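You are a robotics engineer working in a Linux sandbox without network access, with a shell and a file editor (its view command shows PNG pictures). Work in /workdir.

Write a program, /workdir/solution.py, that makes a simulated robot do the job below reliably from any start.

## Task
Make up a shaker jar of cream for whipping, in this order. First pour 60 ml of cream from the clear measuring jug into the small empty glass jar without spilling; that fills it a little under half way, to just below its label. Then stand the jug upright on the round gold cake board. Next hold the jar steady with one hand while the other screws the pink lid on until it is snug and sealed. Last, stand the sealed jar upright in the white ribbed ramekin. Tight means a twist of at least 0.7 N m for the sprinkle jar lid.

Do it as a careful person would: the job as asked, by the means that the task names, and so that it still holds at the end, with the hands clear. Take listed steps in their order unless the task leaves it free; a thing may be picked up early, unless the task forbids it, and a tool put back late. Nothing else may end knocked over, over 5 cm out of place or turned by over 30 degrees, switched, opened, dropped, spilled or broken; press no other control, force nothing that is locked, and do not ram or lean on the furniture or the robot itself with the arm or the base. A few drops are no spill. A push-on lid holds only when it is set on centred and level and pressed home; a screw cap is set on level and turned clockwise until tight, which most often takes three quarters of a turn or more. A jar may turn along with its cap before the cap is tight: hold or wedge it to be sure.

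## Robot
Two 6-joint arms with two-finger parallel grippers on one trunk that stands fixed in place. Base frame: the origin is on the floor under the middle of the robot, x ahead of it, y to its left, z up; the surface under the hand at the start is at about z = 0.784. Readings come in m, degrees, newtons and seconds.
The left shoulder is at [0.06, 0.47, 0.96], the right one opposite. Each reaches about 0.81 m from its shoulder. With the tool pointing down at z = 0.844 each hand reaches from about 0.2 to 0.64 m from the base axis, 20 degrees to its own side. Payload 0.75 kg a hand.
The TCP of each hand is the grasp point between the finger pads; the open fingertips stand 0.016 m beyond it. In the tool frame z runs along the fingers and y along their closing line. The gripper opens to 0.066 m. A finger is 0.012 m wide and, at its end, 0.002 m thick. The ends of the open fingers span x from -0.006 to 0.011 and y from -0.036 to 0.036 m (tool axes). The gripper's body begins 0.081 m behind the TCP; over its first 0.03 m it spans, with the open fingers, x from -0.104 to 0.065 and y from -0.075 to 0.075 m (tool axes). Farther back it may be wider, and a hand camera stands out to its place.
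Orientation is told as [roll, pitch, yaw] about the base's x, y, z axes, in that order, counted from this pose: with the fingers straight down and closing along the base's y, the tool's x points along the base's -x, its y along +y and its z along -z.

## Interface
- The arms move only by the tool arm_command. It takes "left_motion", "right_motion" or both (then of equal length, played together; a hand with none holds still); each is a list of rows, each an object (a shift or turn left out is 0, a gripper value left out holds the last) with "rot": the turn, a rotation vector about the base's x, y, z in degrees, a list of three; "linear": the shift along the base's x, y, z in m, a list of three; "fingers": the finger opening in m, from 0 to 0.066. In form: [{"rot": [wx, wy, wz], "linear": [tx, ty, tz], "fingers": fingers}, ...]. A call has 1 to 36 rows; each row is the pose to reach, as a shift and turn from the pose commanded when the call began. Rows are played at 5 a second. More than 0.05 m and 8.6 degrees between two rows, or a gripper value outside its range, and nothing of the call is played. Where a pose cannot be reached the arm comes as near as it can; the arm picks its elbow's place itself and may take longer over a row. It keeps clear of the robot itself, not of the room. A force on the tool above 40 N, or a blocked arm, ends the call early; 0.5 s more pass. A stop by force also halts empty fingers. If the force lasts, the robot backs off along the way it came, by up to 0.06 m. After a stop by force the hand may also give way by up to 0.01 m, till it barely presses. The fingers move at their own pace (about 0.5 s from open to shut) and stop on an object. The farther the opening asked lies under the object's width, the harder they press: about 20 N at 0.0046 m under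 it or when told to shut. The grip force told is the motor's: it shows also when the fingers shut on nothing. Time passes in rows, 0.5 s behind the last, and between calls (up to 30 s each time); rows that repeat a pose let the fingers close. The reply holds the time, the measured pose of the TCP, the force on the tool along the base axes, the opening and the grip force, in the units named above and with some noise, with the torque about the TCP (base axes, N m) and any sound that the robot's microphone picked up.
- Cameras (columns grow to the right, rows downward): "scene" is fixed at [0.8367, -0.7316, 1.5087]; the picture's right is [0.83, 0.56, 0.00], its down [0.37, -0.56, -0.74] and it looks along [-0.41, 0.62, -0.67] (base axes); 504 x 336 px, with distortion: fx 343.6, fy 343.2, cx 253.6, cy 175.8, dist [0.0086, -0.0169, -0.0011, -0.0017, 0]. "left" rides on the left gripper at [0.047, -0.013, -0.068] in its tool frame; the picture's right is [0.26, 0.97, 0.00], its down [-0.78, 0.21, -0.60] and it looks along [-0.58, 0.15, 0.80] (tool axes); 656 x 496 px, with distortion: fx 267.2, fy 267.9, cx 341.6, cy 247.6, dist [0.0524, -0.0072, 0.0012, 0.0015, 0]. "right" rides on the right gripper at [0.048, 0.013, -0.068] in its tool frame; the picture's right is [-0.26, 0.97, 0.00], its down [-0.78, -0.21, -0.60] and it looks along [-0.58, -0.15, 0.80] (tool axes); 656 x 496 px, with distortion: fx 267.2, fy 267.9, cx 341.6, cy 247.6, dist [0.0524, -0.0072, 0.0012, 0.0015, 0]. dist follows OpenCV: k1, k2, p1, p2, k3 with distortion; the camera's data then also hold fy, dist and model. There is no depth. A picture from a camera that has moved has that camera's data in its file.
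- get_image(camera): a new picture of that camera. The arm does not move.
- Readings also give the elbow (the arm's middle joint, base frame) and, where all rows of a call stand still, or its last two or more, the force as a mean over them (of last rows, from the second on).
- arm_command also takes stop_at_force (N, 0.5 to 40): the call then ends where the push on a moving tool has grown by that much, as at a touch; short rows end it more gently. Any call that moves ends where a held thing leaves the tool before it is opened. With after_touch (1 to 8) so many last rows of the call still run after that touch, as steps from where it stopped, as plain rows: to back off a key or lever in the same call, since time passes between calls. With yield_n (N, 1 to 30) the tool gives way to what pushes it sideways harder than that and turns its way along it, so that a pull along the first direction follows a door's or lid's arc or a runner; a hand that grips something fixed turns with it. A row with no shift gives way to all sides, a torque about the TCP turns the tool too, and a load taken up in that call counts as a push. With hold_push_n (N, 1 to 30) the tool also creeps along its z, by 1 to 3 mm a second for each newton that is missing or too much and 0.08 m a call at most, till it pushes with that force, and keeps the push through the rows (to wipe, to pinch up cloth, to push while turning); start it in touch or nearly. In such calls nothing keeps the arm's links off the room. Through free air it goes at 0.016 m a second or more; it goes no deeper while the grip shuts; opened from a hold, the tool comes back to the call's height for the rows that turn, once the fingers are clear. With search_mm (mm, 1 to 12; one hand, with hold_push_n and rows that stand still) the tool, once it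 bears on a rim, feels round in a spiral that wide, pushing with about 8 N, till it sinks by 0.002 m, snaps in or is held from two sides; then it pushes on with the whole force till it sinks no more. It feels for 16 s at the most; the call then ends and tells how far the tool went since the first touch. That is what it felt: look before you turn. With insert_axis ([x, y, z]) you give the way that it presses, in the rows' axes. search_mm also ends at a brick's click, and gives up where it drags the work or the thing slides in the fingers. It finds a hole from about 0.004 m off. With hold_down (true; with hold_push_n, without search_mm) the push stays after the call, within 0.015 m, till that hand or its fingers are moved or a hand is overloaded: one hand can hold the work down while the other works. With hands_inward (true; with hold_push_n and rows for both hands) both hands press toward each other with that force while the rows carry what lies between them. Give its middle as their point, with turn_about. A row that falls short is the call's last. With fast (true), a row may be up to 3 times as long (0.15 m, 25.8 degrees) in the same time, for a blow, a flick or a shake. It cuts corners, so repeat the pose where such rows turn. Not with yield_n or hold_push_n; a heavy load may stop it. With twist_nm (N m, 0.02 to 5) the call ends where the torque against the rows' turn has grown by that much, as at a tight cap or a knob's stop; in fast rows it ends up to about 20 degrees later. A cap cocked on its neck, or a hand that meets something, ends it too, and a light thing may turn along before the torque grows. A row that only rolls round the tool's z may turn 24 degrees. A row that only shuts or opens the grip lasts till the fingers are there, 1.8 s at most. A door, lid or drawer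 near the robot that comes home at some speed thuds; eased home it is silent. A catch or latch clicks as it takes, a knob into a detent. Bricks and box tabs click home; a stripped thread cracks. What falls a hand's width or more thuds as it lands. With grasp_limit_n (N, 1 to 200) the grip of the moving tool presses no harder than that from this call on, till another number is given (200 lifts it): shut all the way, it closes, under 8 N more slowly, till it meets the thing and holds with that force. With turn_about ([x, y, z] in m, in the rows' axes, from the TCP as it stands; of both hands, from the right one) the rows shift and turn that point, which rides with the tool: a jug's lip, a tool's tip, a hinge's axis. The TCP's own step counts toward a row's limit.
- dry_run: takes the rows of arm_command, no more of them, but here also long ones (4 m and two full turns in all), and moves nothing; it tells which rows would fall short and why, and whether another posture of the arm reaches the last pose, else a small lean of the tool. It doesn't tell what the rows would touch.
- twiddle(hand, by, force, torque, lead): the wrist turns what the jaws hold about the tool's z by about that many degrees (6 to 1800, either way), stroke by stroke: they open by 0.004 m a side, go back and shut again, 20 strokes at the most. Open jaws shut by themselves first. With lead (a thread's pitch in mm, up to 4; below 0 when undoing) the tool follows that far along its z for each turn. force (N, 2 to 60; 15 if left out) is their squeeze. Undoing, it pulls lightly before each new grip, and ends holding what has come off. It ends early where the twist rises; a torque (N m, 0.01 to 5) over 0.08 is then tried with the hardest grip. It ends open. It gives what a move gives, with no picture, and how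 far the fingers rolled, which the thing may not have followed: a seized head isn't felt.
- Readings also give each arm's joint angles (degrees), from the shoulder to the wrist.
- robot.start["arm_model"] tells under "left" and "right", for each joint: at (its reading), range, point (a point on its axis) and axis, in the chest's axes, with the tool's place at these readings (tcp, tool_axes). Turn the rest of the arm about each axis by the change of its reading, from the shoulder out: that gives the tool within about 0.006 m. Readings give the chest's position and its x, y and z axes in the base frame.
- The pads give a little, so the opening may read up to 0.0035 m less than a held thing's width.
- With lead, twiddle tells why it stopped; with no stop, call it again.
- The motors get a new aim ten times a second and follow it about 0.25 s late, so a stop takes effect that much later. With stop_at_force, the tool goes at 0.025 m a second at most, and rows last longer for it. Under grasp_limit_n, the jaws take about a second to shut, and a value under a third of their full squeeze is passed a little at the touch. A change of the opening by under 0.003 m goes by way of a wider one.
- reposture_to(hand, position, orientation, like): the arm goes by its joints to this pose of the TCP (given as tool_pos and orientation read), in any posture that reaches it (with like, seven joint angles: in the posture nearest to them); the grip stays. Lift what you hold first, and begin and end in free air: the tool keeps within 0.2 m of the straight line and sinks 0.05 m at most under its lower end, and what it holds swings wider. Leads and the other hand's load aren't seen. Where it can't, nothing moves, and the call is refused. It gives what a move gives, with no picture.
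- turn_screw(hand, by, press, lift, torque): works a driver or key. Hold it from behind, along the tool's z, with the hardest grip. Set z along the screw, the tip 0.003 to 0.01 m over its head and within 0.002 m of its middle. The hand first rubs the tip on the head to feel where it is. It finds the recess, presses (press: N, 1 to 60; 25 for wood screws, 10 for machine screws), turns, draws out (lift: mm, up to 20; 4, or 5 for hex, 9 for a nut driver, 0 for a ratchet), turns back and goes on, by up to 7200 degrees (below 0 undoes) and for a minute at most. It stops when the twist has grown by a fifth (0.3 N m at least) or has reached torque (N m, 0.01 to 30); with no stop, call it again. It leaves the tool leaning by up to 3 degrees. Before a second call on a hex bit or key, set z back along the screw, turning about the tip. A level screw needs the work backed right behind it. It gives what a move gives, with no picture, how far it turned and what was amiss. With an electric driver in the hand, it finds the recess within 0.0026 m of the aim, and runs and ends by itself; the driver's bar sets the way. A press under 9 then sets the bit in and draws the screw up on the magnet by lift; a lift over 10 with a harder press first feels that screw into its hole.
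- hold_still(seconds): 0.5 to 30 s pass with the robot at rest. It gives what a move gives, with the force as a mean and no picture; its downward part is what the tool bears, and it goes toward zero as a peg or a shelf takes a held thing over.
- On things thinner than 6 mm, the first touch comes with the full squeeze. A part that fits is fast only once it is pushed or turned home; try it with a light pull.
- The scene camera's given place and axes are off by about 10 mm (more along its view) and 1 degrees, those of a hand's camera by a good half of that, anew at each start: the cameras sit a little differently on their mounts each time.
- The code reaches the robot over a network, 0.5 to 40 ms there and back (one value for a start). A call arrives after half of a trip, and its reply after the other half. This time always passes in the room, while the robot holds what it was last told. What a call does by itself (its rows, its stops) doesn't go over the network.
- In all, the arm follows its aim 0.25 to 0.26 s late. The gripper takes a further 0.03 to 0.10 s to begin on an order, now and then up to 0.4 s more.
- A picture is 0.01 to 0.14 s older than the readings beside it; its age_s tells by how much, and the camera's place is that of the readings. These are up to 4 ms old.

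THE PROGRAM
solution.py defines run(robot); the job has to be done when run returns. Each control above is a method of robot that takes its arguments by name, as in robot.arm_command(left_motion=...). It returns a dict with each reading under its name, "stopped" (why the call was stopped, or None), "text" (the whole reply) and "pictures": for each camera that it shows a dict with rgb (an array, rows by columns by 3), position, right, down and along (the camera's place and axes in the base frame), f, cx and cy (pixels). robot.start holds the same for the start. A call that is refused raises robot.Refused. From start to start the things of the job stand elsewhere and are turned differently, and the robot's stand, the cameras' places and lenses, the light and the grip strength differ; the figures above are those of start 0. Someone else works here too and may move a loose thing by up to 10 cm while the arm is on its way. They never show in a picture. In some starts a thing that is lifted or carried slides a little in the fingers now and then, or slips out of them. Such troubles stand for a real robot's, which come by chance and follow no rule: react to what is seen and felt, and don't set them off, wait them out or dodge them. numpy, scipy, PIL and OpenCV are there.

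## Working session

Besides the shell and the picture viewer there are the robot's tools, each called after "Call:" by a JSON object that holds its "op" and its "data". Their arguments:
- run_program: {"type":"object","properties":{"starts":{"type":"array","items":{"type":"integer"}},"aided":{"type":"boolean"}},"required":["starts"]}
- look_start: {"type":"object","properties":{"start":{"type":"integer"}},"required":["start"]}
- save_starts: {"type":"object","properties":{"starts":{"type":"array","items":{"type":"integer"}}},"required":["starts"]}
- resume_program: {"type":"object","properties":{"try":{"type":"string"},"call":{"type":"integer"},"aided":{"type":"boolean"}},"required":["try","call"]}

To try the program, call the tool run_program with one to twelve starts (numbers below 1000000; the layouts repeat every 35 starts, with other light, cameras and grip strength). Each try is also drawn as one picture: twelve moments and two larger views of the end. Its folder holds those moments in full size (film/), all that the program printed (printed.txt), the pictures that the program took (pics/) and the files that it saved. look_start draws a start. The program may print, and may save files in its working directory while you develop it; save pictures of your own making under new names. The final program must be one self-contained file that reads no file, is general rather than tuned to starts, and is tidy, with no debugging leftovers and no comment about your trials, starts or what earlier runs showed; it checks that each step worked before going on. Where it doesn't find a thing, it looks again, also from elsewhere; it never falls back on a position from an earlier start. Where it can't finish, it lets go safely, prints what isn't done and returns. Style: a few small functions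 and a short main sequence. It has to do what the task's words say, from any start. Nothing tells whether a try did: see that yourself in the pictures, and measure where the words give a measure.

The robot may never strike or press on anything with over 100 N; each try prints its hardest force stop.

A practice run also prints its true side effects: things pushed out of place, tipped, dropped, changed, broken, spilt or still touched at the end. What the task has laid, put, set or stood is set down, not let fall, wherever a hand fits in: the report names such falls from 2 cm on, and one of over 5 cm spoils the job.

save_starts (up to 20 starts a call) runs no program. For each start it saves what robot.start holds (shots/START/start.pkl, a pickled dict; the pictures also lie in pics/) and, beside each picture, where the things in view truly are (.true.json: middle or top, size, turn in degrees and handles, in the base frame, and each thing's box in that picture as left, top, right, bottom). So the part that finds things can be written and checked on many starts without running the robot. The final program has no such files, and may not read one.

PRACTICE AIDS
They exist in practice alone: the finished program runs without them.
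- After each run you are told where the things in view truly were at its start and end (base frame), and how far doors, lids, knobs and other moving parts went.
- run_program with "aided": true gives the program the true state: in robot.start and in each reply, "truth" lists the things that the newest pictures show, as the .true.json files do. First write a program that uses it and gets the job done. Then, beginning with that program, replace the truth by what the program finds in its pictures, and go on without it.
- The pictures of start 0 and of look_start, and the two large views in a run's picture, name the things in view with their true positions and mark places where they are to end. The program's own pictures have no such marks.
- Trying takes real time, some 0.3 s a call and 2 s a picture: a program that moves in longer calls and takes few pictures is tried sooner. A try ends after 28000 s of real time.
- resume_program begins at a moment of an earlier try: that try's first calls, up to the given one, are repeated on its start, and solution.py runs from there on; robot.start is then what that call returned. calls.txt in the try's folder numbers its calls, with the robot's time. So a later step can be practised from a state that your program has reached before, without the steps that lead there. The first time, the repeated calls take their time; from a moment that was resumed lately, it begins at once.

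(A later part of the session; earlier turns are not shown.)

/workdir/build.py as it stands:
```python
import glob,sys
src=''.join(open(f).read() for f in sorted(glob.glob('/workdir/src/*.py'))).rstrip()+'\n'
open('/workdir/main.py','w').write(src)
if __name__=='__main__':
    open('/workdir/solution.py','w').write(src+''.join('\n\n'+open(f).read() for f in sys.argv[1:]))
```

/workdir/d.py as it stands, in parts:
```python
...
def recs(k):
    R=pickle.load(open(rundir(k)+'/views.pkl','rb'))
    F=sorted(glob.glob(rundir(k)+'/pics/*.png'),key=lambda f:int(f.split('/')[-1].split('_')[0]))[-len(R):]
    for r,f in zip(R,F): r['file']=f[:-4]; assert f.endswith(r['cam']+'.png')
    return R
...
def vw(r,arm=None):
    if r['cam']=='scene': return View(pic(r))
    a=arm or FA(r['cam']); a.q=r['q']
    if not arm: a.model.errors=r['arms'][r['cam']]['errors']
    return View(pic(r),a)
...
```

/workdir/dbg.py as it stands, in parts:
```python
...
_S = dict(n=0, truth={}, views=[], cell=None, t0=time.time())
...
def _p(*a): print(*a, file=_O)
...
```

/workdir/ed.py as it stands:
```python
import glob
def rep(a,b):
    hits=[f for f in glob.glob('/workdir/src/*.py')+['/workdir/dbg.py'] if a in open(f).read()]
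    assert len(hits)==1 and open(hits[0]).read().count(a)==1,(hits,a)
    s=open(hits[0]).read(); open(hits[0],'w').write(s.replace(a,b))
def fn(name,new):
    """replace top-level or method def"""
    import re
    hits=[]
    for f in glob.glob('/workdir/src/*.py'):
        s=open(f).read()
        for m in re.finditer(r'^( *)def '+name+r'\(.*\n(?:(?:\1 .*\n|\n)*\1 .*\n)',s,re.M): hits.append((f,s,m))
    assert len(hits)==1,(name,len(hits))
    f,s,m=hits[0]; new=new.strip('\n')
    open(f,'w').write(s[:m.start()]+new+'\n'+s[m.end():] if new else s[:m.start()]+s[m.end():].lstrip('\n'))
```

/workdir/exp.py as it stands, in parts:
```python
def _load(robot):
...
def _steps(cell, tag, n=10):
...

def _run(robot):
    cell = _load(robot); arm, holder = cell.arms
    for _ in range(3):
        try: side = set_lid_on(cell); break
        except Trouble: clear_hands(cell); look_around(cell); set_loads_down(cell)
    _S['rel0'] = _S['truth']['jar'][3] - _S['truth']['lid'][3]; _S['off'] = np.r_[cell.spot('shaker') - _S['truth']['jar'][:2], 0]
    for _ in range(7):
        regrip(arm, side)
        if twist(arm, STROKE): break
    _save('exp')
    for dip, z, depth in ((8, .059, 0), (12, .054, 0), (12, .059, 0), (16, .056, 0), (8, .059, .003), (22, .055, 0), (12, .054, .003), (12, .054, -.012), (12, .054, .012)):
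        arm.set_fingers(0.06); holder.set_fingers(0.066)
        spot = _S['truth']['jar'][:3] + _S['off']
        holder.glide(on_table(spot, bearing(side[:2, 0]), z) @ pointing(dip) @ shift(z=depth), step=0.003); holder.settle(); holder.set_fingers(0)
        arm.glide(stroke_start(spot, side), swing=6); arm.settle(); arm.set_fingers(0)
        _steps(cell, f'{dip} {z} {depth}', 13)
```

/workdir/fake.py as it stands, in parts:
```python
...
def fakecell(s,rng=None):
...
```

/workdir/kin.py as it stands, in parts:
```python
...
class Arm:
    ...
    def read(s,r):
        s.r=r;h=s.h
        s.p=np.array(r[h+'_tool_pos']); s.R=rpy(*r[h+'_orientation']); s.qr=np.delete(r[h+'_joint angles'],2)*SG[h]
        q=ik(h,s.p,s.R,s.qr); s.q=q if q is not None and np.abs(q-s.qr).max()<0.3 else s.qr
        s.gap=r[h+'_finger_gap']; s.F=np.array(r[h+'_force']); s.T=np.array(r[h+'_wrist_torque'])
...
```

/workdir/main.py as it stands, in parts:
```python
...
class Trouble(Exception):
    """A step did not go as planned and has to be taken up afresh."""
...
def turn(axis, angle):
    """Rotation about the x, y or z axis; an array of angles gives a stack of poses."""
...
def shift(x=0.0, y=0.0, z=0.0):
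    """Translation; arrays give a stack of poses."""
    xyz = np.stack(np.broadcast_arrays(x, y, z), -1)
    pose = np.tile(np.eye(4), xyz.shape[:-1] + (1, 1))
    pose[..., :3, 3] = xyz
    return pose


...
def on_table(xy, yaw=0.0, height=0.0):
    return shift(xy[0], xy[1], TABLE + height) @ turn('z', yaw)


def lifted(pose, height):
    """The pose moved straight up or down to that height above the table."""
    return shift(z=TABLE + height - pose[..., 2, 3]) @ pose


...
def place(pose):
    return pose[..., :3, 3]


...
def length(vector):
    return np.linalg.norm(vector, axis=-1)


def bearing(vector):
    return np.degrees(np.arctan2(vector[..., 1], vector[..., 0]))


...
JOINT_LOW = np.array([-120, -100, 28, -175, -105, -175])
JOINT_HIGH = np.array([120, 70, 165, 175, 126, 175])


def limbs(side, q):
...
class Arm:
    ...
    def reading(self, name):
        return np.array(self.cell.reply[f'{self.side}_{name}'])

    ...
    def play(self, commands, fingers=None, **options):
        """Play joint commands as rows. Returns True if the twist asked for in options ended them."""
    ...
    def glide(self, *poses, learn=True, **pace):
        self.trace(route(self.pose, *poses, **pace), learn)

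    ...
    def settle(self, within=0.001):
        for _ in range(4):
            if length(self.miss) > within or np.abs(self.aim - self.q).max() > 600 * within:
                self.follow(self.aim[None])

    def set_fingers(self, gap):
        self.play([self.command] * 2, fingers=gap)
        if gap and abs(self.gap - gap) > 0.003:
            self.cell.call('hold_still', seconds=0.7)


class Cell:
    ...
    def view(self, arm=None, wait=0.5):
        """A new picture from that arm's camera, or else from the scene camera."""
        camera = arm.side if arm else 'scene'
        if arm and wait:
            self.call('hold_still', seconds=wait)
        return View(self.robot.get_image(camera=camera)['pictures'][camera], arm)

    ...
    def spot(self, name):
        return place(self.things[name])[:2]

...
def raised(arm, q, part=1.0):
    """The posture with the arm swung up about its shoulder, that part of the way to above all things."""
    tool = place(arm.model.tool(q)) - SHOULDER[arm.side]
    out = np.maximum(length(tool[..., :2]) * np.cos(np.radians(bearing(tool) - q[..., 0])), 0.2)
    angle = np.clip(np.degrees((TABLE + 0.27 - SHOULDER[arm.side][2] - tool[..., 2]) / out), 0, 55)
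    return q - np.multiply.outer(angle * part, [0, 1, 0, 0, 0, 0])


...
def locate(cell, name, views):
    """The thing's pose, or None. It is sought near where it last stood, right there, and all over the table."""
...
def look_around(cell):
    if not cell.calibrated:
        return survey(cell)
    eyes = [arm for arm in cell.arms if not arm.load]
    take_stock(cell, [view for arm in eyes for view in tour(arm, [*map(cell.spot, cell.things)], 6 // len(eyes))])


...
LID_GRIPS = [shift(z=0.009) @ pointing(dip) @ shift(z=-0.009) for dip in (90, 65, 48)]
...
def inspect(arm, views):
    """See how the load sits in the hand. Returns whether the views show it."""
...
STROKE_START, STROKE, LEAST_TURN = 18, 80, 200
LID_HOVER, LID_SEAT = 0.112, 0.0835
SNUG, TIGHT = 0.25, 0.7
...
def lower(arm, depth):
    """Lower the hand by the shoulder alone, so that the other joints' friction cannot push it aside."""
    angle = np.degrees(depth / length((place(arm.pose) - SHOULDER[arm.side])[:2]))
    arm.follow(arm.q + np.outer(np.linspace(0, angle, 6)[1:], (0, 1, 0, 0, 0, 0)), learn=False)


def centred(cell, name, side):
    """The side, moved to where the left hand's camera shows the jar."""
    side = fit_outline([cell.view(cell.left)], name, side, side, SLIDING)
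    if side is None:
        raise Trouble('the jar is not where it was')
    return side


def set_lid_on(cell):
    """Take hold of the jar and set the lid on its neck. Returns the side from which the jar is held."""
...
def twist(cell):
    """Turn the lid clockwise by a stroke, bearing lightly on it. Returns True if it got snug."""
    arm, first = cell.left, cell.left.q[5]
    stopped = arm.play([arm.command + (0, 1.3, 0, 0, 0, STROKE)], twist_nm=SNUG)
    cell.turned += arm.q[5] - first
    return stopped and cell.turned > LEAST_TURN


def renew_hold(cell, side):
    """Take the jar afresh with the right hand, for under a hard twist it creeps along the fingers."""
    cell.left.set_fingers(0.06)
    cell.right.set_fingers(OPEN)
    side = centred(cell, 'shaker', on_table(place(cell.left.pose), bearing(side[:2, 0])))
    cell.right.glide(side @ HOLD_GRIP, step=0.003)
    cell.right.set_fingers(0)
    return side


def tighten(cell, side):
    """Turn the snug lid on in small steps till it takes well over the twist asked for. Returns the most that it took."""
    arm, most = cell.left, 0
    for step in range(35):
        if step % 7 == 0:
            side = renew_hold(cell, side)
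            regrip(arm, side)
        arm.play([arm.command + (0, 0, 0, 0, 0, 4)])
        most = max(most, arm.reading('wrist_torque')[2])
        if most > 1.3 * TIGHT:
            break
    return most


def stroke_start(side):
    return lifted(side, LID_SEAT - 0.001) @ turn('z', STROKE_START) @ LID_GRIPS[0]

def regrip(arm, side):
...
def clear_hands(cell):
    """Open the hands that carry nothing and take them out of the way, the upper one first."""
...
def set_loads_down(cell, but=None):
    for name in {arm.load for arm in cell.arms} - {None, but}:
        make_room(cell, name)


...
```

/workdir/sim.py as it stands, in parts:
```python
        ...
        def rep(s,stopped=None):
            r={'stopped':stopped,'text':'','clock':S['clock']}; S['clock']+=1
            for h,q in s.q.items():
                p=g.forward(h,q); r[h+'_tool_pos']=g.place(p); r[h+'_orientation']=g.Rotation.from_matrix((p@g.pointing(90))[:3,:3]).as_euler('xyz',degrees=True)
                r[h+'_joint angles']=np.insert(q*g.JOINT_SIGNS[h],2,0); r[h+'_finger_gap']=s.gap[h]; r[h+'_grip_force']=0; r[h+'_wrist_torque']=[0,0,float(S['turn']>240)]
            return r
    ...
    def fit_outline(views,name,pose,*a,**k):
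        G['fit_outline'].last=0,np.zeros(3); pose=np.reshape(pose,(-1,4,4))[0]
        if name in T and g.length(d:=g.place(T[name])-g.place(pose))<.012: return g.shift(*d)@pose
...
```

```bash
cd /workdir && python - <<'E'
s=open('exp.py').read()
s=s[:s.index("def _run")]+'''
def _lid():
    t = _S['truth']; d = (np.subtract(t['lid'][:3], t['jar'][:3]) * 1000).round().astype(int); return f"({d[0]},{d[1]},{d[2]} t{t['lid'][4]})"
def _run(robot):
    cell = _load(robot); arm, holder = cell.arms
    for _ in range(3):
        try: side = set_lid_on(cell); break
        except Trouble: clear_hands(cell); look_around(cell); set_loads_down(cell)
    _S['off'] = np.r_[cell.spot('shaker') - _S['truth']['jar'][:2], 0]
    def _seat(o):
        o += ['down', _lid()]; regrip(arm, side); o += ['regrip', _lid()]; n = 0
        while _S['truth']['lid'][4] > 4 and n < 4: twist(cell); regrip(arm, side); o += [_lid()]; n += 1
        if n: arm.set_fingers(.06); arm.play([arm.command + (0, 0, 0, 0, 0, 80)]); arm.set_fingers(0); arm.play([arm.command - (0, 0, 0, 0, 0, 80)])
        _p('   Y', *o)
    _seat(['first'])
    for a in (0, 90, 180, 270):
        arm.glide(shift(z=0.028) @ arm.pose, step=0.004); arm.load, arm.grip = 'lid', LID_GRIPS[0]; inspect(arm, [cell.view(arm)])
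        if _S['truth']['jar'][2] > .84: _p('   Y lifted'); arm.load = None; lower(arm, .028); break
        arm.glide(shift(*place(turn('z', a) @ shift(0.0015))) @ lifted(side, 0.101) @ turn('z', STROKE_START) @ arm.grip, step=0.004); arm.settle(0.0007); o = [a, 'over', _lid()]
        lower(arm, 0.102 - LID_SEAT); arm.load = None; _seat(o)
    cell.turned = 0
    for _ in range(7):
        regrip(arm, side)
        if twist(cell): break
    tighten(cell, side)
    for press in (0, 2.5, 4):
        side = renew_hold(cell, side); regrip(arm, side); arm.play([arm.command + (0, press, 0, 0, 0, 0)])
        _steps(cell, f'press {press} F{cell.reply["left_force"]}', 9)
'''
open('exp.py','w').write(s)
E
python build.py dbg.py exp.py
```

```text
(no output)
```

Call:
{"op": "run_program", "data": {"starts": [27,0,11], "aided": true}}

```text
start 27: the program ran to its end; ended at 322 s after 243 calls; force stops 0; side effects: none; picture: runs/029_start27/film.png
truly, at the start (base frame, m): measuring jug middle [0.4, -0.224, 0.856], turned -24.0 degrees; sprinkle jar middle [0.322, 0.076, 0.83], turned 126.0 degrees; cake board middle [0.695, -0.175, 0.785], turned -143.0 degrees; ramekin middle [0.604, 0.156, 0.807], turned -170.0 degrees; sprinkle jar lid middle [0.438, 0.1, 0.791], turned -90.0 degrees; bundled apron middle [0.368, 0.402, 0.844], turned -82.0 degrees; bundled apron middle [0.37, 0.415, 0.806], turned -90.0 degrees
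truly, at the end (base frame, m): measuring jug middle [0.4, -0.224, 0.856], turned -24.0 degrees; sprinkle jar middle [0.304, 0.039, 0.83], turned 90.0 degrees; cake board middle [0.695, -0.175, 0.785], turned -143.0 degrees; ramekin middle [0.604, 0.156, 0.807], turned -170.0 degrees; sprinkle jar lid middle [0.304, 0.039, 0.873], turned -169.0 degrees; bundled apron middle [0.368, 0.402, 0.844], turned -82.0 degrees; bundled apron middle [0.37, 0.415, 0.806], turned -90.0 degrees; candle cup middle [0.718, 0.0, 0.806], turned -90.0 degrees
r', on_table(place(cell.left.pose), bearing(side[:2, 0])))
  File "solution.py", line 1340, in centred
    raise Trouble('the jar is not where it was')
<run_path>.Trouble: the jar is not where it was

start 0: the program ran to its end; ended at 279 s after 199 calls; force stops 0; side effects: bead jar is still touched; picture: runs/029_start0/film.png
truly, at the start (base frame, m): measuring jug middle [0.352, -0.231, 0.856], turned 57.0 degrees; sprinkle jar middle [0.542, -0.04, 0.83], turned 31.0 degrees; cake board middle [0.677, -0.231, 0.785], turned -110.0 degrees; ramekin middle [0.612, 0.192, 0.807], turned 134.0 degrees; sprinkle jar lid middle [0.462, 0.15, 0.791], turned -90.0 degrees; bundled apron middle [0.368, 0.452, 0.844], turned -82.0 degrees
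truly, at the end (base frame, m): measuring jug middle [0.352, -0.231, 0.856], turned 57.0 degrees; sprinkle jar middle [0.402, 0.042, 0.832], turned 107.0 degrees; cake board middle [0.677, -0.231, 0.785], turned -110.0 degrees; ramekin middle [0.612, 0.192, 0.807], turned 134.0 degrees; sprinkle jar lid middle [0.483, 0.234, 0.791], turned 25.0 degrees; candle cup middle [0.742, 0.05, 0.806], turned -90.0 degrees; bundled apron middle [0.368, 0.452, 0.844], turned -82.0 degrees; bundled apron middle [0.37, 0.465, 0.806], turned -90.0 degrees
_nm=SNUG)
  File "solution.py", line 579, in play
    raise Trouble(stopped)
<run_path>.Trouble: stopped in row 6 (left hand): the held thing left the tool; the commanded pose is now the measured one

start 11: the program ran to its end; ended at 587 s after 458 calls; force stops 0; side effects: bead jar is still touched; bead jar/cap is still touched; picture: runs/029_start11/film.png
truly, at the start (base frame, m): measuring jug middle [0.267, -0.072, 0.856], turned 8.0 degrees; sprinkle jar middle [0.308, 0.072, 0.83], turned -49.0 degrees; cake board middle [0.598, -0.096, 0.785], turned -1.0 degrees; ramekin middle [0.587, 0.204, 0.807], turned -88.0 degrees; sprinkle jar lid middle [0.4, 0.227, 0.791], turned -90.0 degrees; bundled apron middle [0.368, 0.452, 0.844], turned -82.0 degrees; bundled apron middle [0.37, 0.465, 0.806], turned -90.0 degrees
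truly, at the end (base frame, m): measuring jug middle [0.267, -0.072, 0.856], turned 8.0 degrees; sprinkle jar middle [0.408, 0.086, 0.83], turned 163.0 degrees; cake board middle [0.598, -0.096, 0.785], turned -1.0 degrees; ramekin middle [0.587, 0.204, 0.807], turned -88.0 degrees; sprinkle jar lid middle [0.408, 0.086, 0.873], turned -22.0 degrees; candle cup middle [0.68, 0.127, 0.806], turned -90.0 degrees; bundled apron middle [0.368, 0.452, 0.844], turned -82.0 degrees; bundled apron middle [0.37, 0.465, 0.806], turned -90.0 degrees
```

```bash
cd /workdir; cat > tg.sh <<'E'
grep -E "tighten|twist" $1/o.txt | grep -v -E "glide|settle|renew" | awk '/regrip/{ if ($0 !~ / 0N/) {match($0,/gap [0-9.]+ [0-9]+N/); printf "\n  [%s] ", substr($0,RSTART+4,RLENGTH-4)}; next} /twist/{match($0,/tz [-0-9.]+/); printf "T%s ", substr($0,RSTART+3,RLENGTH-3); next} {match($0,/tz [-0-9.]+/); t=substr($0,RSTART+3,RLENGTH-3); j=""; l=""; if (match($0,/ jar\([^)]*\)/)) {split(substr($0,RSTART,RLENGTH-1),a," "); j=substr(a[2],2) a[3]}; if (match($0,/ lid\([^)]*\)/)) {split(substr($0,RSTART,RLENGTH-1),a," "); l=substr(a[2],2)}; printf "%d/%s/%s ", t*100,j,l}'; echo
E
for r in runs/029_*; do echo == $r; grep -E "   X [pt]|   Y|^TROUBLE [^r]|Error" $r/o.txt | cut -c4-200; bash tg.sh $r; done
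```

```text
== runs/029_start0
Y first down (1,0,46 t1) regrip (1,0,45 t1)
Y 0 over (4,-1,58 t1) down (3,-2,57 t1) regrip (2,-2,48 t21) (-1,-2,48 t19) (0,0,45 t0)
UBLE stopped in row 6 (left hand): the held thing left the tool; the commanded pose is now the measured one @ twist
T0.15 T0.02 T-0.32 T-0.01 T 
  [] T T 
== runs/029_start11
Y first down (0,0,46 t1) regrip (1,0,46 t0)
Y 0 over (2,0,61 t0) down (1,0,54 t1) regrip (0,0,46 t0)
Y 90 over (1,1,60 t0) down (1,1,54 t1) regrip (0,0,46 t0)
Y 180 over (-1,0,60 t1) down (0,0,46 t1) regrip (0,1,46 t1)
Y 270 over (1,-1,59 t1) down (0,0,54 t1) regrip (1,1,45 t1)
X tight 0.8
X press 0 F[14.5, -16.8, 4.1] d-2 g49.7 y-135: 61/1/99 74/3/97 62/3/99 76/1/97 81/0/97 45/0/97 61/1/97 22/0/97 47/0/97 d-3 t3
X press 2.5 F[-10.9, 13.0, 6.0] d0 g48.6 y-143: 51/2/84 66/3/81 75/4/79 67/4/81 96/3/82 89/4/84 59/5/73 70/4/72 78/4/72 d5 t0
X press 4 F[-11.1, 10.0, 17.0] d-0 g48.8 y-176: 70/0/88 70/0/88 84/1/88 83/2/84 65/4/82 76/4/81 103/2/82 97/3/86 57/5/77 d3 t0
T0.03 T0.05 T0.02 T-0.40 
  [42.7 30N] 50/-38t1/148 63/-38t1/145 68/-39t1/141 69/-39t1/137 66/-41t1/134 80/-44t2/131 35/-49t3/126 
  [42.5 32N] 37/-51t0/124 54/-54t0/121 64/-56t1/119 56/-57t2/118 63/-59t2/116 77/-60t2/115 65/-61t3/114 
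  [42.3 31N] 40/-63t1/112 61/-67t1/108 70/-70t2/105 59/-74t3/101 47/-78t3/97 66/-81t4/94 79/-84t5/91 
  [42.7 31N] 49/-86t1/90 66/-89t1/86 61/-93t1/82 75/-96t1/79 69/-100t2/75 57/-105t3/70 51/-109t3/66 
  [42.7 31N] 68/-110t0/65 40/-116t1/60 49/-119t0/56 60/-123t1/52 70/-126t1/49 64/-130t0/45 56/-135t1/40 
== runs/029_start27
Y first down (0,1,45 t1) regrip (1,1,45 t1)
Y 0 over (3,-1,58 t1) down (2,0,54 t1) regrip (1,1,45 t1)
Y 90 over (2,1,60 t1) down (1,1,54 t1) regrip (0,0,45 t0)
Y 180 over (-1,0,59 t1) down (0,0,45 t0) regrip (0,0,46 t0)
Y 270 over (2,-2,56 t1) down (3,-2,55 t0) regrip (2,-2,48 t22) (-2,-2,48 t20) (0,0,46 t0)
X tight 0.92
X press 0 F[-2.0, 4.8, -1.0] d-4 g49.9 y122: 45/2/99 61/4/95 77/3/95 51/5/88 59/4/76 74/3/76 92/3/76 56/5/72 63/4/64 d9 t5
UBLE the jar is not where it was @ renew_hold>centred
T0.11 T-0.01 T0.14 T0.11 T0.12 T-0.53 
  [42.5 29N] 44//-94 59/153t0/-97 67/153t0/-101 72//-105 69/150t0/-109 74/146t0/-113 54/141t1/-117 
  [42.5 29N] 66/140t0/-118 87/137t0/-122 49/132t1/-127 57/128t1/-131 62/124t2/-135 92/121t1/-138 
```

```bash
cd /workdir && grep -A60 "Y 0 over" runs/029_start0/o.txt | grep -E "lid\(|TROUBLE" | sed -E 's/rows [0-9]+ //; s/  +/ /g' | cut -c1-170 | head -30; grep -B6 "TROUBLE the jar" runs/029_start27/o.txt | tail -7 | cut -c1-170; grep -h "FIT shaker" runs/029*/o.txt | cut -c1-50 | tr '\n' ' '
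```

```text
179 250.9 l glide p [411.8 47. 136.4] q6 -104 gap 42.4 20N tz -0.03 jar(405,42,50 y106 t6) lid(409,43,127 y-156 t6) 
 FIT lid [67, 67, 64] [-2. -2.1 2.8] ~lid(409.9,44.9,128.7 y53.3 t3.0)
182 254.6 l glide p [420.2 55.6 112.6] q6 -106 gap 42.4 19N tz -0.01 ~lid(418.6,53.9,104.8 y55.4 t0.1) jar(405,41,49 y106 t7) lid(418,53,104 y-154 t3) 
183 256.0 l settle p [423.8 57.2 117.5] q6 -106 gap 42.4 19N tz -0.05 ~lid(422.2,55.4,109.7 y55.8 t0.2) lid(422,54,109 y-154 t3) 
184 257.3 l settle p [422.1 56. 116.4] q6 -106 gap 42.4 20N tz 0.01 ~lid(420.5,54.3,108.6 y55.6 t0.1) lid(420,53,108 y-154 t3) 
185 258.6 l settle p [420.3 57.9 114.4] q6 -106 gap 42.4 20N tz 0.03 ~lid(418.7,56.2,106.6 y55.6 t0.3) lid(418,55,106 y-154 t3) 
186 260.0 l settle p [420.9 57. 113.8] q6 -106 gap 42.4 20N tz -0.03 ~lid(419.3,55.4,106.0 y55.6 t0.6) lid(419,54,105 y-154 t3) 
187 262.1 l lower p [420.5 57. 109.7] q6 -106 gap 42.4 19N tz 0.00 ~lid(418.8,55.4,101.9 y55.6 t1.2) jar(404,41,48 y106 t7) lid(418,54,101 y-154 t3) 
188 263.7 l regrip>set_fingers p [420.3 56.7 109.8] q6 -106 gap 60.2 0N tz 0.00 lid(485,234,11 y13 t168) 
189 265.0 l regrip>glide p [419.4 52.7 100.7] q6 -106 gap 60.2 0N tz -0.04 lid(483,234,7 y25 t180) 
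TROUBLE stopped in row 6 (left hand): the held thing left the tool; the commanded pose is now the measured one @ twist
 while _S['truth']['lid'][4] > 4 and n < 4: twist(cell); regrip(arm, side); o += [_lid()]; n += 1
239 318.4 l  rows 1 p [309.9  51.5 102.6] q6 -107 gap 42.9 29N tz 0.63  jar(304,44,48 y89 t5) lid(306,47,90 y-170 t5)  
   X press 0 F[-2.0, 4.8, -1.0] d-4 g49.9 y122: 45/2/99 61/4/95 77/3/95 51/5/88 59/4/76 74/3/76 92/3/76 56/5/72 63/4/64 d9 t5
240 319.6 l renew_hold>set_fingers rows 2 p [313.6  55.5 102.3] q6 -104 gap 59.7 0N tz 0.09  jar(307,43,48 y89 t5) lid(309,46,90 y-170 t5)  
241 320.7 r renew_hold>set_fingers rows 2 p [314.   54.6  60.5] q6 2 gap 65.9 0N tz -0.05  jar(304,39,46 y90 t0) lid(304,39,89 y-169 t0)  
243 None l renew_hold>centred>view    
   FIT shaker [2] [-0.  0.  0.] NONE
TROUBLE the jar is not where it was @ renew_hold>centred
   FIT shaker [55] [-0.8  0.8  0. ] ~shaker(419.5,    FIT shaker [54] [-3.5 -4.9  0. ] ~shaker(418.1,    FIT shaker [52] [-3.1 -4.8  0. ] ~shaker(417.3,    FIT shaker [47] [ -4.2 -10.9   0. ] ~shaker(414    FIT shaker [53] [-5.1 -6.2  0. ] ~shaker(412.0,    FIT shaker [50] [-3.2 -3.3  0. ] ~shaker(410.4,    FIT shaker [51] [-5.2  2.4  0. ] ~shaker(408.0,    FIT shaker [48] [-2.  -4.8  0. ] ~shaker(407.3,    FIT shaker [21] [-3.9 -2.3  0. ] ~shaker(321.9,    FIT shaker [75] [-4.8 -9.7  0. ] ~shaker(317.3,    FIT shaker [79] [-1.3 -4.9  0. ] ~shaker(314.0,    FIT shaker [2] [-0.  0.  0.] NONE 
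```

```bash
cd /workdir && cat > e1.py <<'E'
from ed import *
fn('centred','''
def centred(cell, name, side):
    """The side, moved to where the left hand's camera shows the jar."""
    pose = locate(cell, name, [cell.view(cell.left)])
    if pose is None or length(place(pose) - place(side)) > 0.03:
        raise Trouble('the jar is not where it was')
    cell.things[name] = on_table(place(pose), bearing(side[:2, 0]))
    return cell.things[name]
''')
rep("centred(cell, 'shaker', on_table(place(cell.left.pose), bearing(side[:2, 0])))","centred(cell, 'shaker', side)")
fn('tighten','''
def tighten(cell, side):
    """Bear on the snug lid and turn it in small steps till it takes well over the twist asked for. Returns the most it took."""
    arm, most = cell.left, 0
    for _ in range(4):
        if most < 1.2 * TIGHT:
            side = renew_hold(cell, side)
            regrip(arm, side)
            arm.play([arm.command + 2.5 * SHOULDER_DOWN])
            for _ in range(7):
                if most < 1.2 * TIGHT:
                    arm.play([arm.command + 4 * CLOCKWISE])
                    most = max(most, arm.reading('wrist_torque')[2])
            arm.play([arm.command - 2.5 * SHOULDER_DOWN - 2 * CLOCKWISE])
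    return most
''')
rep("arm.command + (0, 1.3, 0, 0, 0, STROKE)","arm.command + 1.3 * SHOULDER_DOWN + STROKE * CLOCKWISE")
rep("(0, 1, 0, 0, 0, 0)), learn=False)","SHOULDER_DOWN), learn=False)")
rep("np.multiply.outer(angle * part, [0, 1, 0, 0, 0, 0])","np.multiply.outer(angle * part, SHOULDER_DOWN)")
rep("""JOINT_HIGH = np.array([120, 70, 165, 175, 126, 175])
""","""JOINT_HIGH = np.array([120, 70, 165, 175, 126, 175])
SHOULDER_DOWN, CLOCKWISE = np.eye(6)[[1, 5]]
""")
E
python e1.py; python build.py dbg.py && python sim.py 0 "[1,7,22]" | cut -c1-200; cat > t19.py <<'E'
from fake import *
for k in ('029_start27','029_start11','026_start0','026_start8','026_start22','026_start11'):
    c=fakecell(0); o=[]
    R=recs(k)
    for r in [r for r in R if 'centred' in r['tag']] or [r for r in R if r['tag'].endswith('set_lid_on')][:1]:
        c.things=r['things']; n='shaker' if 'shaker' in c.things else 'jar'; p=locate(c,n,[vw(r)])
        o.append((n[0],fit_outline.last[0][0],None if p is None else ((place(p)[:2]-r['truth']['jar'][:2])*1e3).round(1).tolist()))
    print(k,o)
E
python t19.py; python build.py dbg.py
```

```text
3 of 3
029_start27 [('j', 66, [3.0, 3.2]), ('s', 73, [2.9, 3.2]), ('s', 78, [2.3, 2.8]), ('s', 79, [3.0, 2.9]), ('s', 67, [3.0, 2.8])]
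029_start11 [('j', 66, [0.2, 3.1]), ('s', 58, [-0.5, 4.0]), ('s', 54, [0.1, 3.3]), ('s', 53, [0.2, 3.9]), ('s', 50, [-0.1, 3.8]), ('s', 52, [0.0, 3.8]), ('s', 52, [0.4, 3.4]), ('s', 53, [0.0, 3.7]), ('s', 48, [0.3, 3.7])]
026_start0 [('j', 64, [0.4, 0.8])]
026_start8 [('j', 74, [-3.5, -0.5])]
026_start22 [('j', 81, [3.4, -0.5])]
026_start11 [('j', 30, [-1.0, 1.5])]
```

Call:
{"op": "run_program", "data": {"starts": [30,18,4,7,12,13,19,25], "aided": true}}

```text
start 30: the program ran to its end; ended at 556 s after 433 calls; force stops 0; side effects: none; picture: runs/030_start30/film.png
truly, at the start (base frame, m): measuring jug middle [0.327, -0.157, 0.856], turned -150.0 degrees; sprinkle jar middle [0.369, 0.047, 0.83], turned -3.0 degrees; cake board middle [0.636, -0.152, 0.785], turned -47.0 degrees; ramekin middle [0.511, 0.102, 0.807], turned 151.0 degrees; sprinkle jar lid middle [0.45, 0.198, 0.791], turned -90.0 degrees; bundled apron middle [0.418, 0.402, 0.844], turned -82.0 degrees
truly, at the end (base frame, m): measuring jug middle [0.622, -0.146, 0.859], turned 165.0 degrees; sprinkle jar middle [0.521, 0.099, 0.838], turned 10.0 degrees; cake board middle [0.636, -0.152, 0.785], turned -47.0 degrees; ramekin middle [0.511, 0.102, 0.807], turned 151.0 degrees; bundled apron middle [0.418, 0.402, 0.844], turned -82.0 degrees; bundled apron middle [0.42, 0.415, 0.806], turned -90.0 degrees
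The sealed jar of cream stands in the ramekin, and the jug on the cake board.

start 18: the program ran to its end; ended at 1101 s after 795 calls; force stops 0; side effects: none; picture: runs/030_start18/film.png
truly, at the start (base frame, m): measuring jug middle [0.373, -0.188, 0.856], turned 180.0 degrees; sprinkle jar middle [0.397, -0.031, 0.83], turned -34.0 degrees; cake board middle [0.645, -0.133, 0.785], turned -82.0 degrees; ramekin middle [0.635, 0.102, 0.807], turned -123.0 degrees; sprinkle jar lid middle [0.4, 0.097, 0.791], turned -90.0 degrees; bundled apron middle [0.368, 0.302, 0.844], turned -82.0 degrees; bundled apron middle [0.37, 0.315, 0.806], turned -90.0 degrees
truly, at the end (base frame, m): measuring jug middle [0.644, -0.138, 0.859], turned -74.0 degrees; sprinkle jar middle [0.363, -0.013, 0.83], turned -27.0 degrees; cake board middle [0.645, -0.133, 0.785], turned -82.0 degrees; ramekin middle [0.635, 0.102, 0.807], turned -123.0 degrees; bundled apron middle [0.368, 0.302, 0.844], turned -82.0 degrees; bundled apron middle [0.37, 0.315, 0.806], turned -90.0 degrees
Looking again: no way to pour.
Looking again: the jar is not where it was.
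Looking again: the fingers missed the lid.
Looking again: the fingers missed the lid.
Looking again: out of reach.
Looking again: no way to hold the jar.
Looking again: no way to hold the jar.
Looking again: no way to hold the jar.
Looking again: no way to hold the jar.
Looking again: no way to hold the jar.
Looking again: no way to hold the jar.
Looking again: no way to hold the jar.
Not done: screw the lid on; stand the jar in the ramekin

start 4: the program ran to its end; ended at 950 s after 723 calls; force stops 1, the hardest at 47 N; side effects: none; picture: runs/030_start4/film.png
truly, at the start (base frame, m): measuring jug middle [0.287, -0.356, 0.856], turned -173.0 degrees; sprinkle jar middle [0.323, -0.03, 0.83], turned -5.0 degrees; cake board middle [0.523, -0.31, 0.785], turned -153.0 degrees; ramekin middle [0.426, 0.001, 0.807], turned -115.0 degrees; sprinkle jar lid middle [0.324, 0.05, 0.791], turned -90.0 degrees; bundled apron middle [0.368, 0.352, 0.844], turned -82.0 degrees; candle cup middle [0.604, -0.05, 0.806], turned -90.0 degrees
truly, at the end (base frame, m): measuring jug middle [0.527, -0.324, 0.859], turned -77.0 degrees; sprinkle jar middle [0.424, 0.006, 0.838], turned 3.0 degrees; cake board middle [0.523, -0.31, 0.785], turned -153.0 degrees; ramekin middle [0.426, 0.001, 0.807], turned -115.0 degrees; bundled apron middle [0.368, 0.352, 0.844], turned -82.0 degrees; bundled apron middle [0.37, 0.365, 0.806], turned -90.0 degrees
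Looking again: stopped in row 4 (right hand): the force on the tool passed its limit at 47 N (the readings are from after the stop); the commanded pose is now the measured one.
Looking again: the fingers missed the jug.
Looking again: the fingers missed the jug.
Looking again: the fingers missed the jug.
Looking again: the fingers missed the jug.
The sealed jar of cream stands in the ramekin, and the jug on the cake board.

start 7: the program ran to its end; ended at 886 s after 656 calls; force stops 0; side effects: none; picture: runs/030_start7/film.png
truly, at the start (base frame, m): measuring jug middle [0.28, -0.205, 0.856], turned -76.0 degrees; sprinkle jar middle [0.281, 0.018, 0.83], turned -131.0 degrees; cake board middle [0.554, -0.195, 0.785], turned 114.0 degrees; ramekin middle [0.383, 0.005, 0.807], turned -96.0 degrees; sprinkle jar lid middle [0.285, 0.1, 0.791], turned -90.0 degrees; bundled apron middle [0.368, 0.402, 0.844], turned -82.0 degrees; candle cup middle [0.565, 0.0, 0.806], turned -90.0 degrees; bundled apron middle [0.37, 0.415, 0.806], turned -90.0 degrees
truly, at the end (base frame, m): measuring jug middle [0.555, -0.198, 0.859], turned -77.0 degrees; sprinkle jar middle [0.381, 0.002, 0.838], turned 97.0 degrees; cake board middle [0.554, -0.195, 0.785], turned 114.0 degrees; ramekin middle [0.383, 0.005, 0.807], turned -96.0 degrees; bundled apron middle [0.368, 0.402, 0.844], turned -82.0 degrees; bundled apron middle [0.37, 0.415, 0.806], turned -90.0 degrees
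Looking again: the jar is not where it was.
The sealed jar of cream stands in the ramekin, and the jug on the cake board.

start 12: the program ran to its end; ended at 622 s after 483 calls; force stops 0; side effects: none; picture: runs/030_start12/film.png
truly, at the start (base frame, m): measuring jug middle [0.286, -0.301, 0.856], turned -126.0 degrees; sprinkle jar middle [0.447, -0.155, 0.83], turned 71.0 degrees; cake board middle [0.574, -0.336, 0.785], turned 173.0 degrees; ramekin middle [0.56, 0.025, 0.807], turned 9.0 degrees; sprinkle jar lid middle [0.4, -0.025, 0.791], turned -90.0 degrees; bundled apron middle [0.368, 0.352, 0.844], turned -82.0 degrees
truly, at the end (base frame, m): measuring jug middle [0.309, -0.296, 0.856], turned -23.0 degrees; sprinkle jar middle [0.418, -0.231, 0.83], turned 71.0 degrees; cake board middle [0.574, -0.336, 0.785], turned 173.0 degrees; ramekin middle [0.56, 0.025, 0.807], turned 9.0 degrees; bundled apron middle [0.368, 0.352, 0.844], turned -82.0 degrees; bundled apron middle [0.37, 0.365, 0.806], turned -90.0 degrees
Looking again: the jar is not where it was.
Looking again: no view of the jar.
Looking again: no view of the jar.
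Looking again: no view of the jar.
Looking again: no view of the jar.
Looking again: no view of the jar.
Looking again: no view of the jar.
Looking again: no view of the jar.
Looking again: no view of the jar.
Looking again: no view of the jar.
Looking again: no view of the jar.
Looking again: no view of the jar.
Looking again: no view of the jar.
Looking again: no view of the jar.
Not done: pour the cream into the jar; stand the jug on the cake board; screw the lid on; stand the jar in the ramekin

start 13: the program ran to its end; ended at 1021 s after 798 calls; force stops 0; side effects: none; picture: runs/030_start13/film.png
truly, at the start (base frame, m): measuring jug middle [0.31, -0.177, 0.856], turned 46.0 degrees; sprinkle jar middle [0.267, 0.002, 0.83], turned 146.0 degrees; cake board middle [0.595, -0.225, 0.785], turned 17.0 degrees; ramekin middle [0.607, 0.156, 0.807], turned -47.0 degrees; sprinkle jar lid middle [0.4, 0.115, 0.791], turned -90.0 degrees
truly, at the end (base frame, m): measuring jug middle [0.601, -0.237, 0.859], turned -61.0 degrees; sprinkle jar middle [0.605, 0.158, 0.838], turned 154.0 degrees; cake board middle [0.595, -0.225, 0.785], turned 17.0 degrees; ramekin middle [0.607, 0.156, 0.807], turned -47.0 degrees; bundled apron middle [0.368, 0.452, 0.844], turned -82.0 degrees; bundled apron middle [0.37, 0.465, 0.806], turned -90.0 degrees
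Looking again: the fingers missed the lid.
Looking again: the fingers missed the lid.
The sealed jar of cream stands in the ramekin, and the jug on the cake board.

start 19: the program ran to its end; ended at 679 s after 529 calls; force stops 0; side effects: none; picture: runs/030_start19/film.png
truly, at the start (base frame, m): measuring jug middle [0.374, -0.25, 0.856], turned 158.0 degrees; sprinkle jar middle [0.294, 0.056, 0.83], turned 1.0 degrees; cake board middle [0.612, -0.205, 0.785], turned -67.0 degrees; ramekin middle [0.428, 0.065, 0.807], turned -173.0 degrees; sprinkle jar lid middle [0.449, 0.15, 0.791], turned -90.0 degrees; bundled apron middle [0.368, 0.452, 0.844], turned -82.0 degrees
truly, at the end (base frame, m): measuring jug middle [0.613, -0.217, 0.859], turned -74.0 degrees; sprinkle jar middle [0.427, 0.065, 0.838], turned -71.0 degrees; cake board middle [0.612, -0.205, 0.785], turned -67.0 degrees; ramekin middle [0.428, 0.065, 0.807], turned -173.0 degrees; bundled apron middle [0.368, 0.452, 0.844], turned -82.0 degrees; bundled apron middle [0.37, 0.465, 0.806], turned -90.0 degrees
The sealed jar of cream stands in the ramekin, and the jug on the cake board.

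start 25: the program ran to its end; ended at 1077 s after 788 calls; force stops 0; side effects: none; picture: runs/030_start25/film.png
truly, at the start (base frame, m): measuring jug middle [0.277, -0.134, 0.856], turned -67.0 degrees; sprinkle jar middle [0.34, 0.16, 0.83], turned 0.0 degrees; cake board middle [0.603, -0.21, 0.785], turned -53.0 degrees; ramekin middle [0.553, 0.098, 0.807], turned 44.0 degrees; sprinkle jar lid middle [0.4, 0.168, 0.791], turned -90.0 degrees; bundled apron middle [0.368, 0.402, 0.844], turned -82.0 degrees; bundled apron middle [0.37, 0.415, 0.806], turned -90.0 degrees
truly, at the end (base frame, m): measuring jug middle [0.597, -0.219, 0.859], turned -122.0 degrees; sprinkle jar middle [0.551, 0.098, 0.838], turned -43.0 degrees; cake board middle [0.604, -0.208, 0.785], turned -54.0 degrees; ramekin middle [0.553, 0.098, 0.807], turned 44.0 degrees; bundled apron middle [0.368, 0.402, 0.844], turned -82.0 degrees; bundled apron middle [0.37, 0.415, 0.806], turned -90.0 degrees
Looking again: the jar is not where it was.
Looking again: the jar is not where it was.
Looking again: the jar is not where it was.
Looking again: the jar is not where it was.
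Looking again: the jar is not where it was.
The sealed jar of cream stands in the ramekin, and the jug on the cake board.
```

```bash
cd /workdir; cat > dg.sh <<'E'
for r in runs/$1_*; do echo "== ${r#*start} $(grep -m1 'regrip>set_fingers.* [1-9][0-9]N' $r/o.txt | grep -oE '[0-9]+N') $(grep -E '   X' $r/o.txt | awk '/tight/{printf "TIGHT %s ", $3; next} {printf "%s/%s ", $4, $(NF-1)}') LEV $(grep LEVEL $r/o.txt | tail -4 | awk '{printf "%s ", $2}') n$(grep -c LEVEL $r/o.txt)"; grep -E "^TROUBLE [^r]" $r/o.txt | cut -c9-200 | uniq -c | head -4; done
E
bash dg.sh 030
```

```text
== 12   LEV  n0
      1 the jar is not where it was @ pour_cream>arrange>make_room>transfer>pick_up>grasp>come_down>confirm
     13 no view of the jar @ pour_cream>arrange>make_room>transfer>pick_up>grasp>watch
== 13 22N 0/1 79/0 159/0 238/0 316/0 324/1 326/1 326/0 333/0 333/0 332/0 TIGHT 0.73 333/1  LEV 32.3 32.8 33.8 35.5  n27
      2 the fingers missed the lid @ screw_lid>tighten>regrip
== 18 23N 0/2 80/2 160/1 239/1 260/0  LEV 33.3 33.5 35.3 35.0  n22
      1 no way to pour @ pour_cream>best
      1 the jar is not where it was @ pour_cream>come_down>confirm
      2 the fingers missed the lid @ screw_lid>tighten>regrip
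      1 out of reach @ clear_hands>park>travel>swing
== 19 26N 0/1 79/0 158/0 237/0 259/0 270/0 270/0 270/0 TIGHT 0.82 270/0  LEV 30.8 32.5 34.8 35.5  n20
== 25 26N 0/0 80/0 158/0 238/0 258/0 TIGHT 0.9 270/1  LEV 27.5 29.5 35.3 34.8  n26
      2 the jar is not where it was @ pour_cream>fill>far_wall>confirm
      1 the jar is not where it was @ pour_cream>come_down>confirm
      1 the jar is not where it was @ pour_cream>fill>far_wall>confirm
      1 the jar is not where it was @ pour_cream>come_down>confirm
== 30 23N 0/2 80/1 159/1 240/1 257/0 270/0 TIGHT 0.84 271/0  LEV 29.0 31.5 34.3 35.3  n22
== 4 33N 0/0 78/1 157/1 237/1 257/0 263/0 TIGHT 0.85 270/0  LEV 26.5 28.5 34.0 33.0  n21
      1 stopped in row 4 (right hand): the force on the tool passed its limit at 47 N (the readings are from after the stop); the commanded pose is now the measured one @ pour_cream>arrange>make_room>
      4 the fingers missed the jug @ pour_cream>arrange>make_room>transfer>pick_up>grasp
== 7 23N 0/29 77/23 160/4 240/0 319/0 38/1 118/0 137/0 150/0 150/0 150/1 TIGHT 0.83 150/0  LEV 31.3 33.3 34.3 34.5  n22
      1 the jar is not where it was @ pour_cream>come_down>confirm
```

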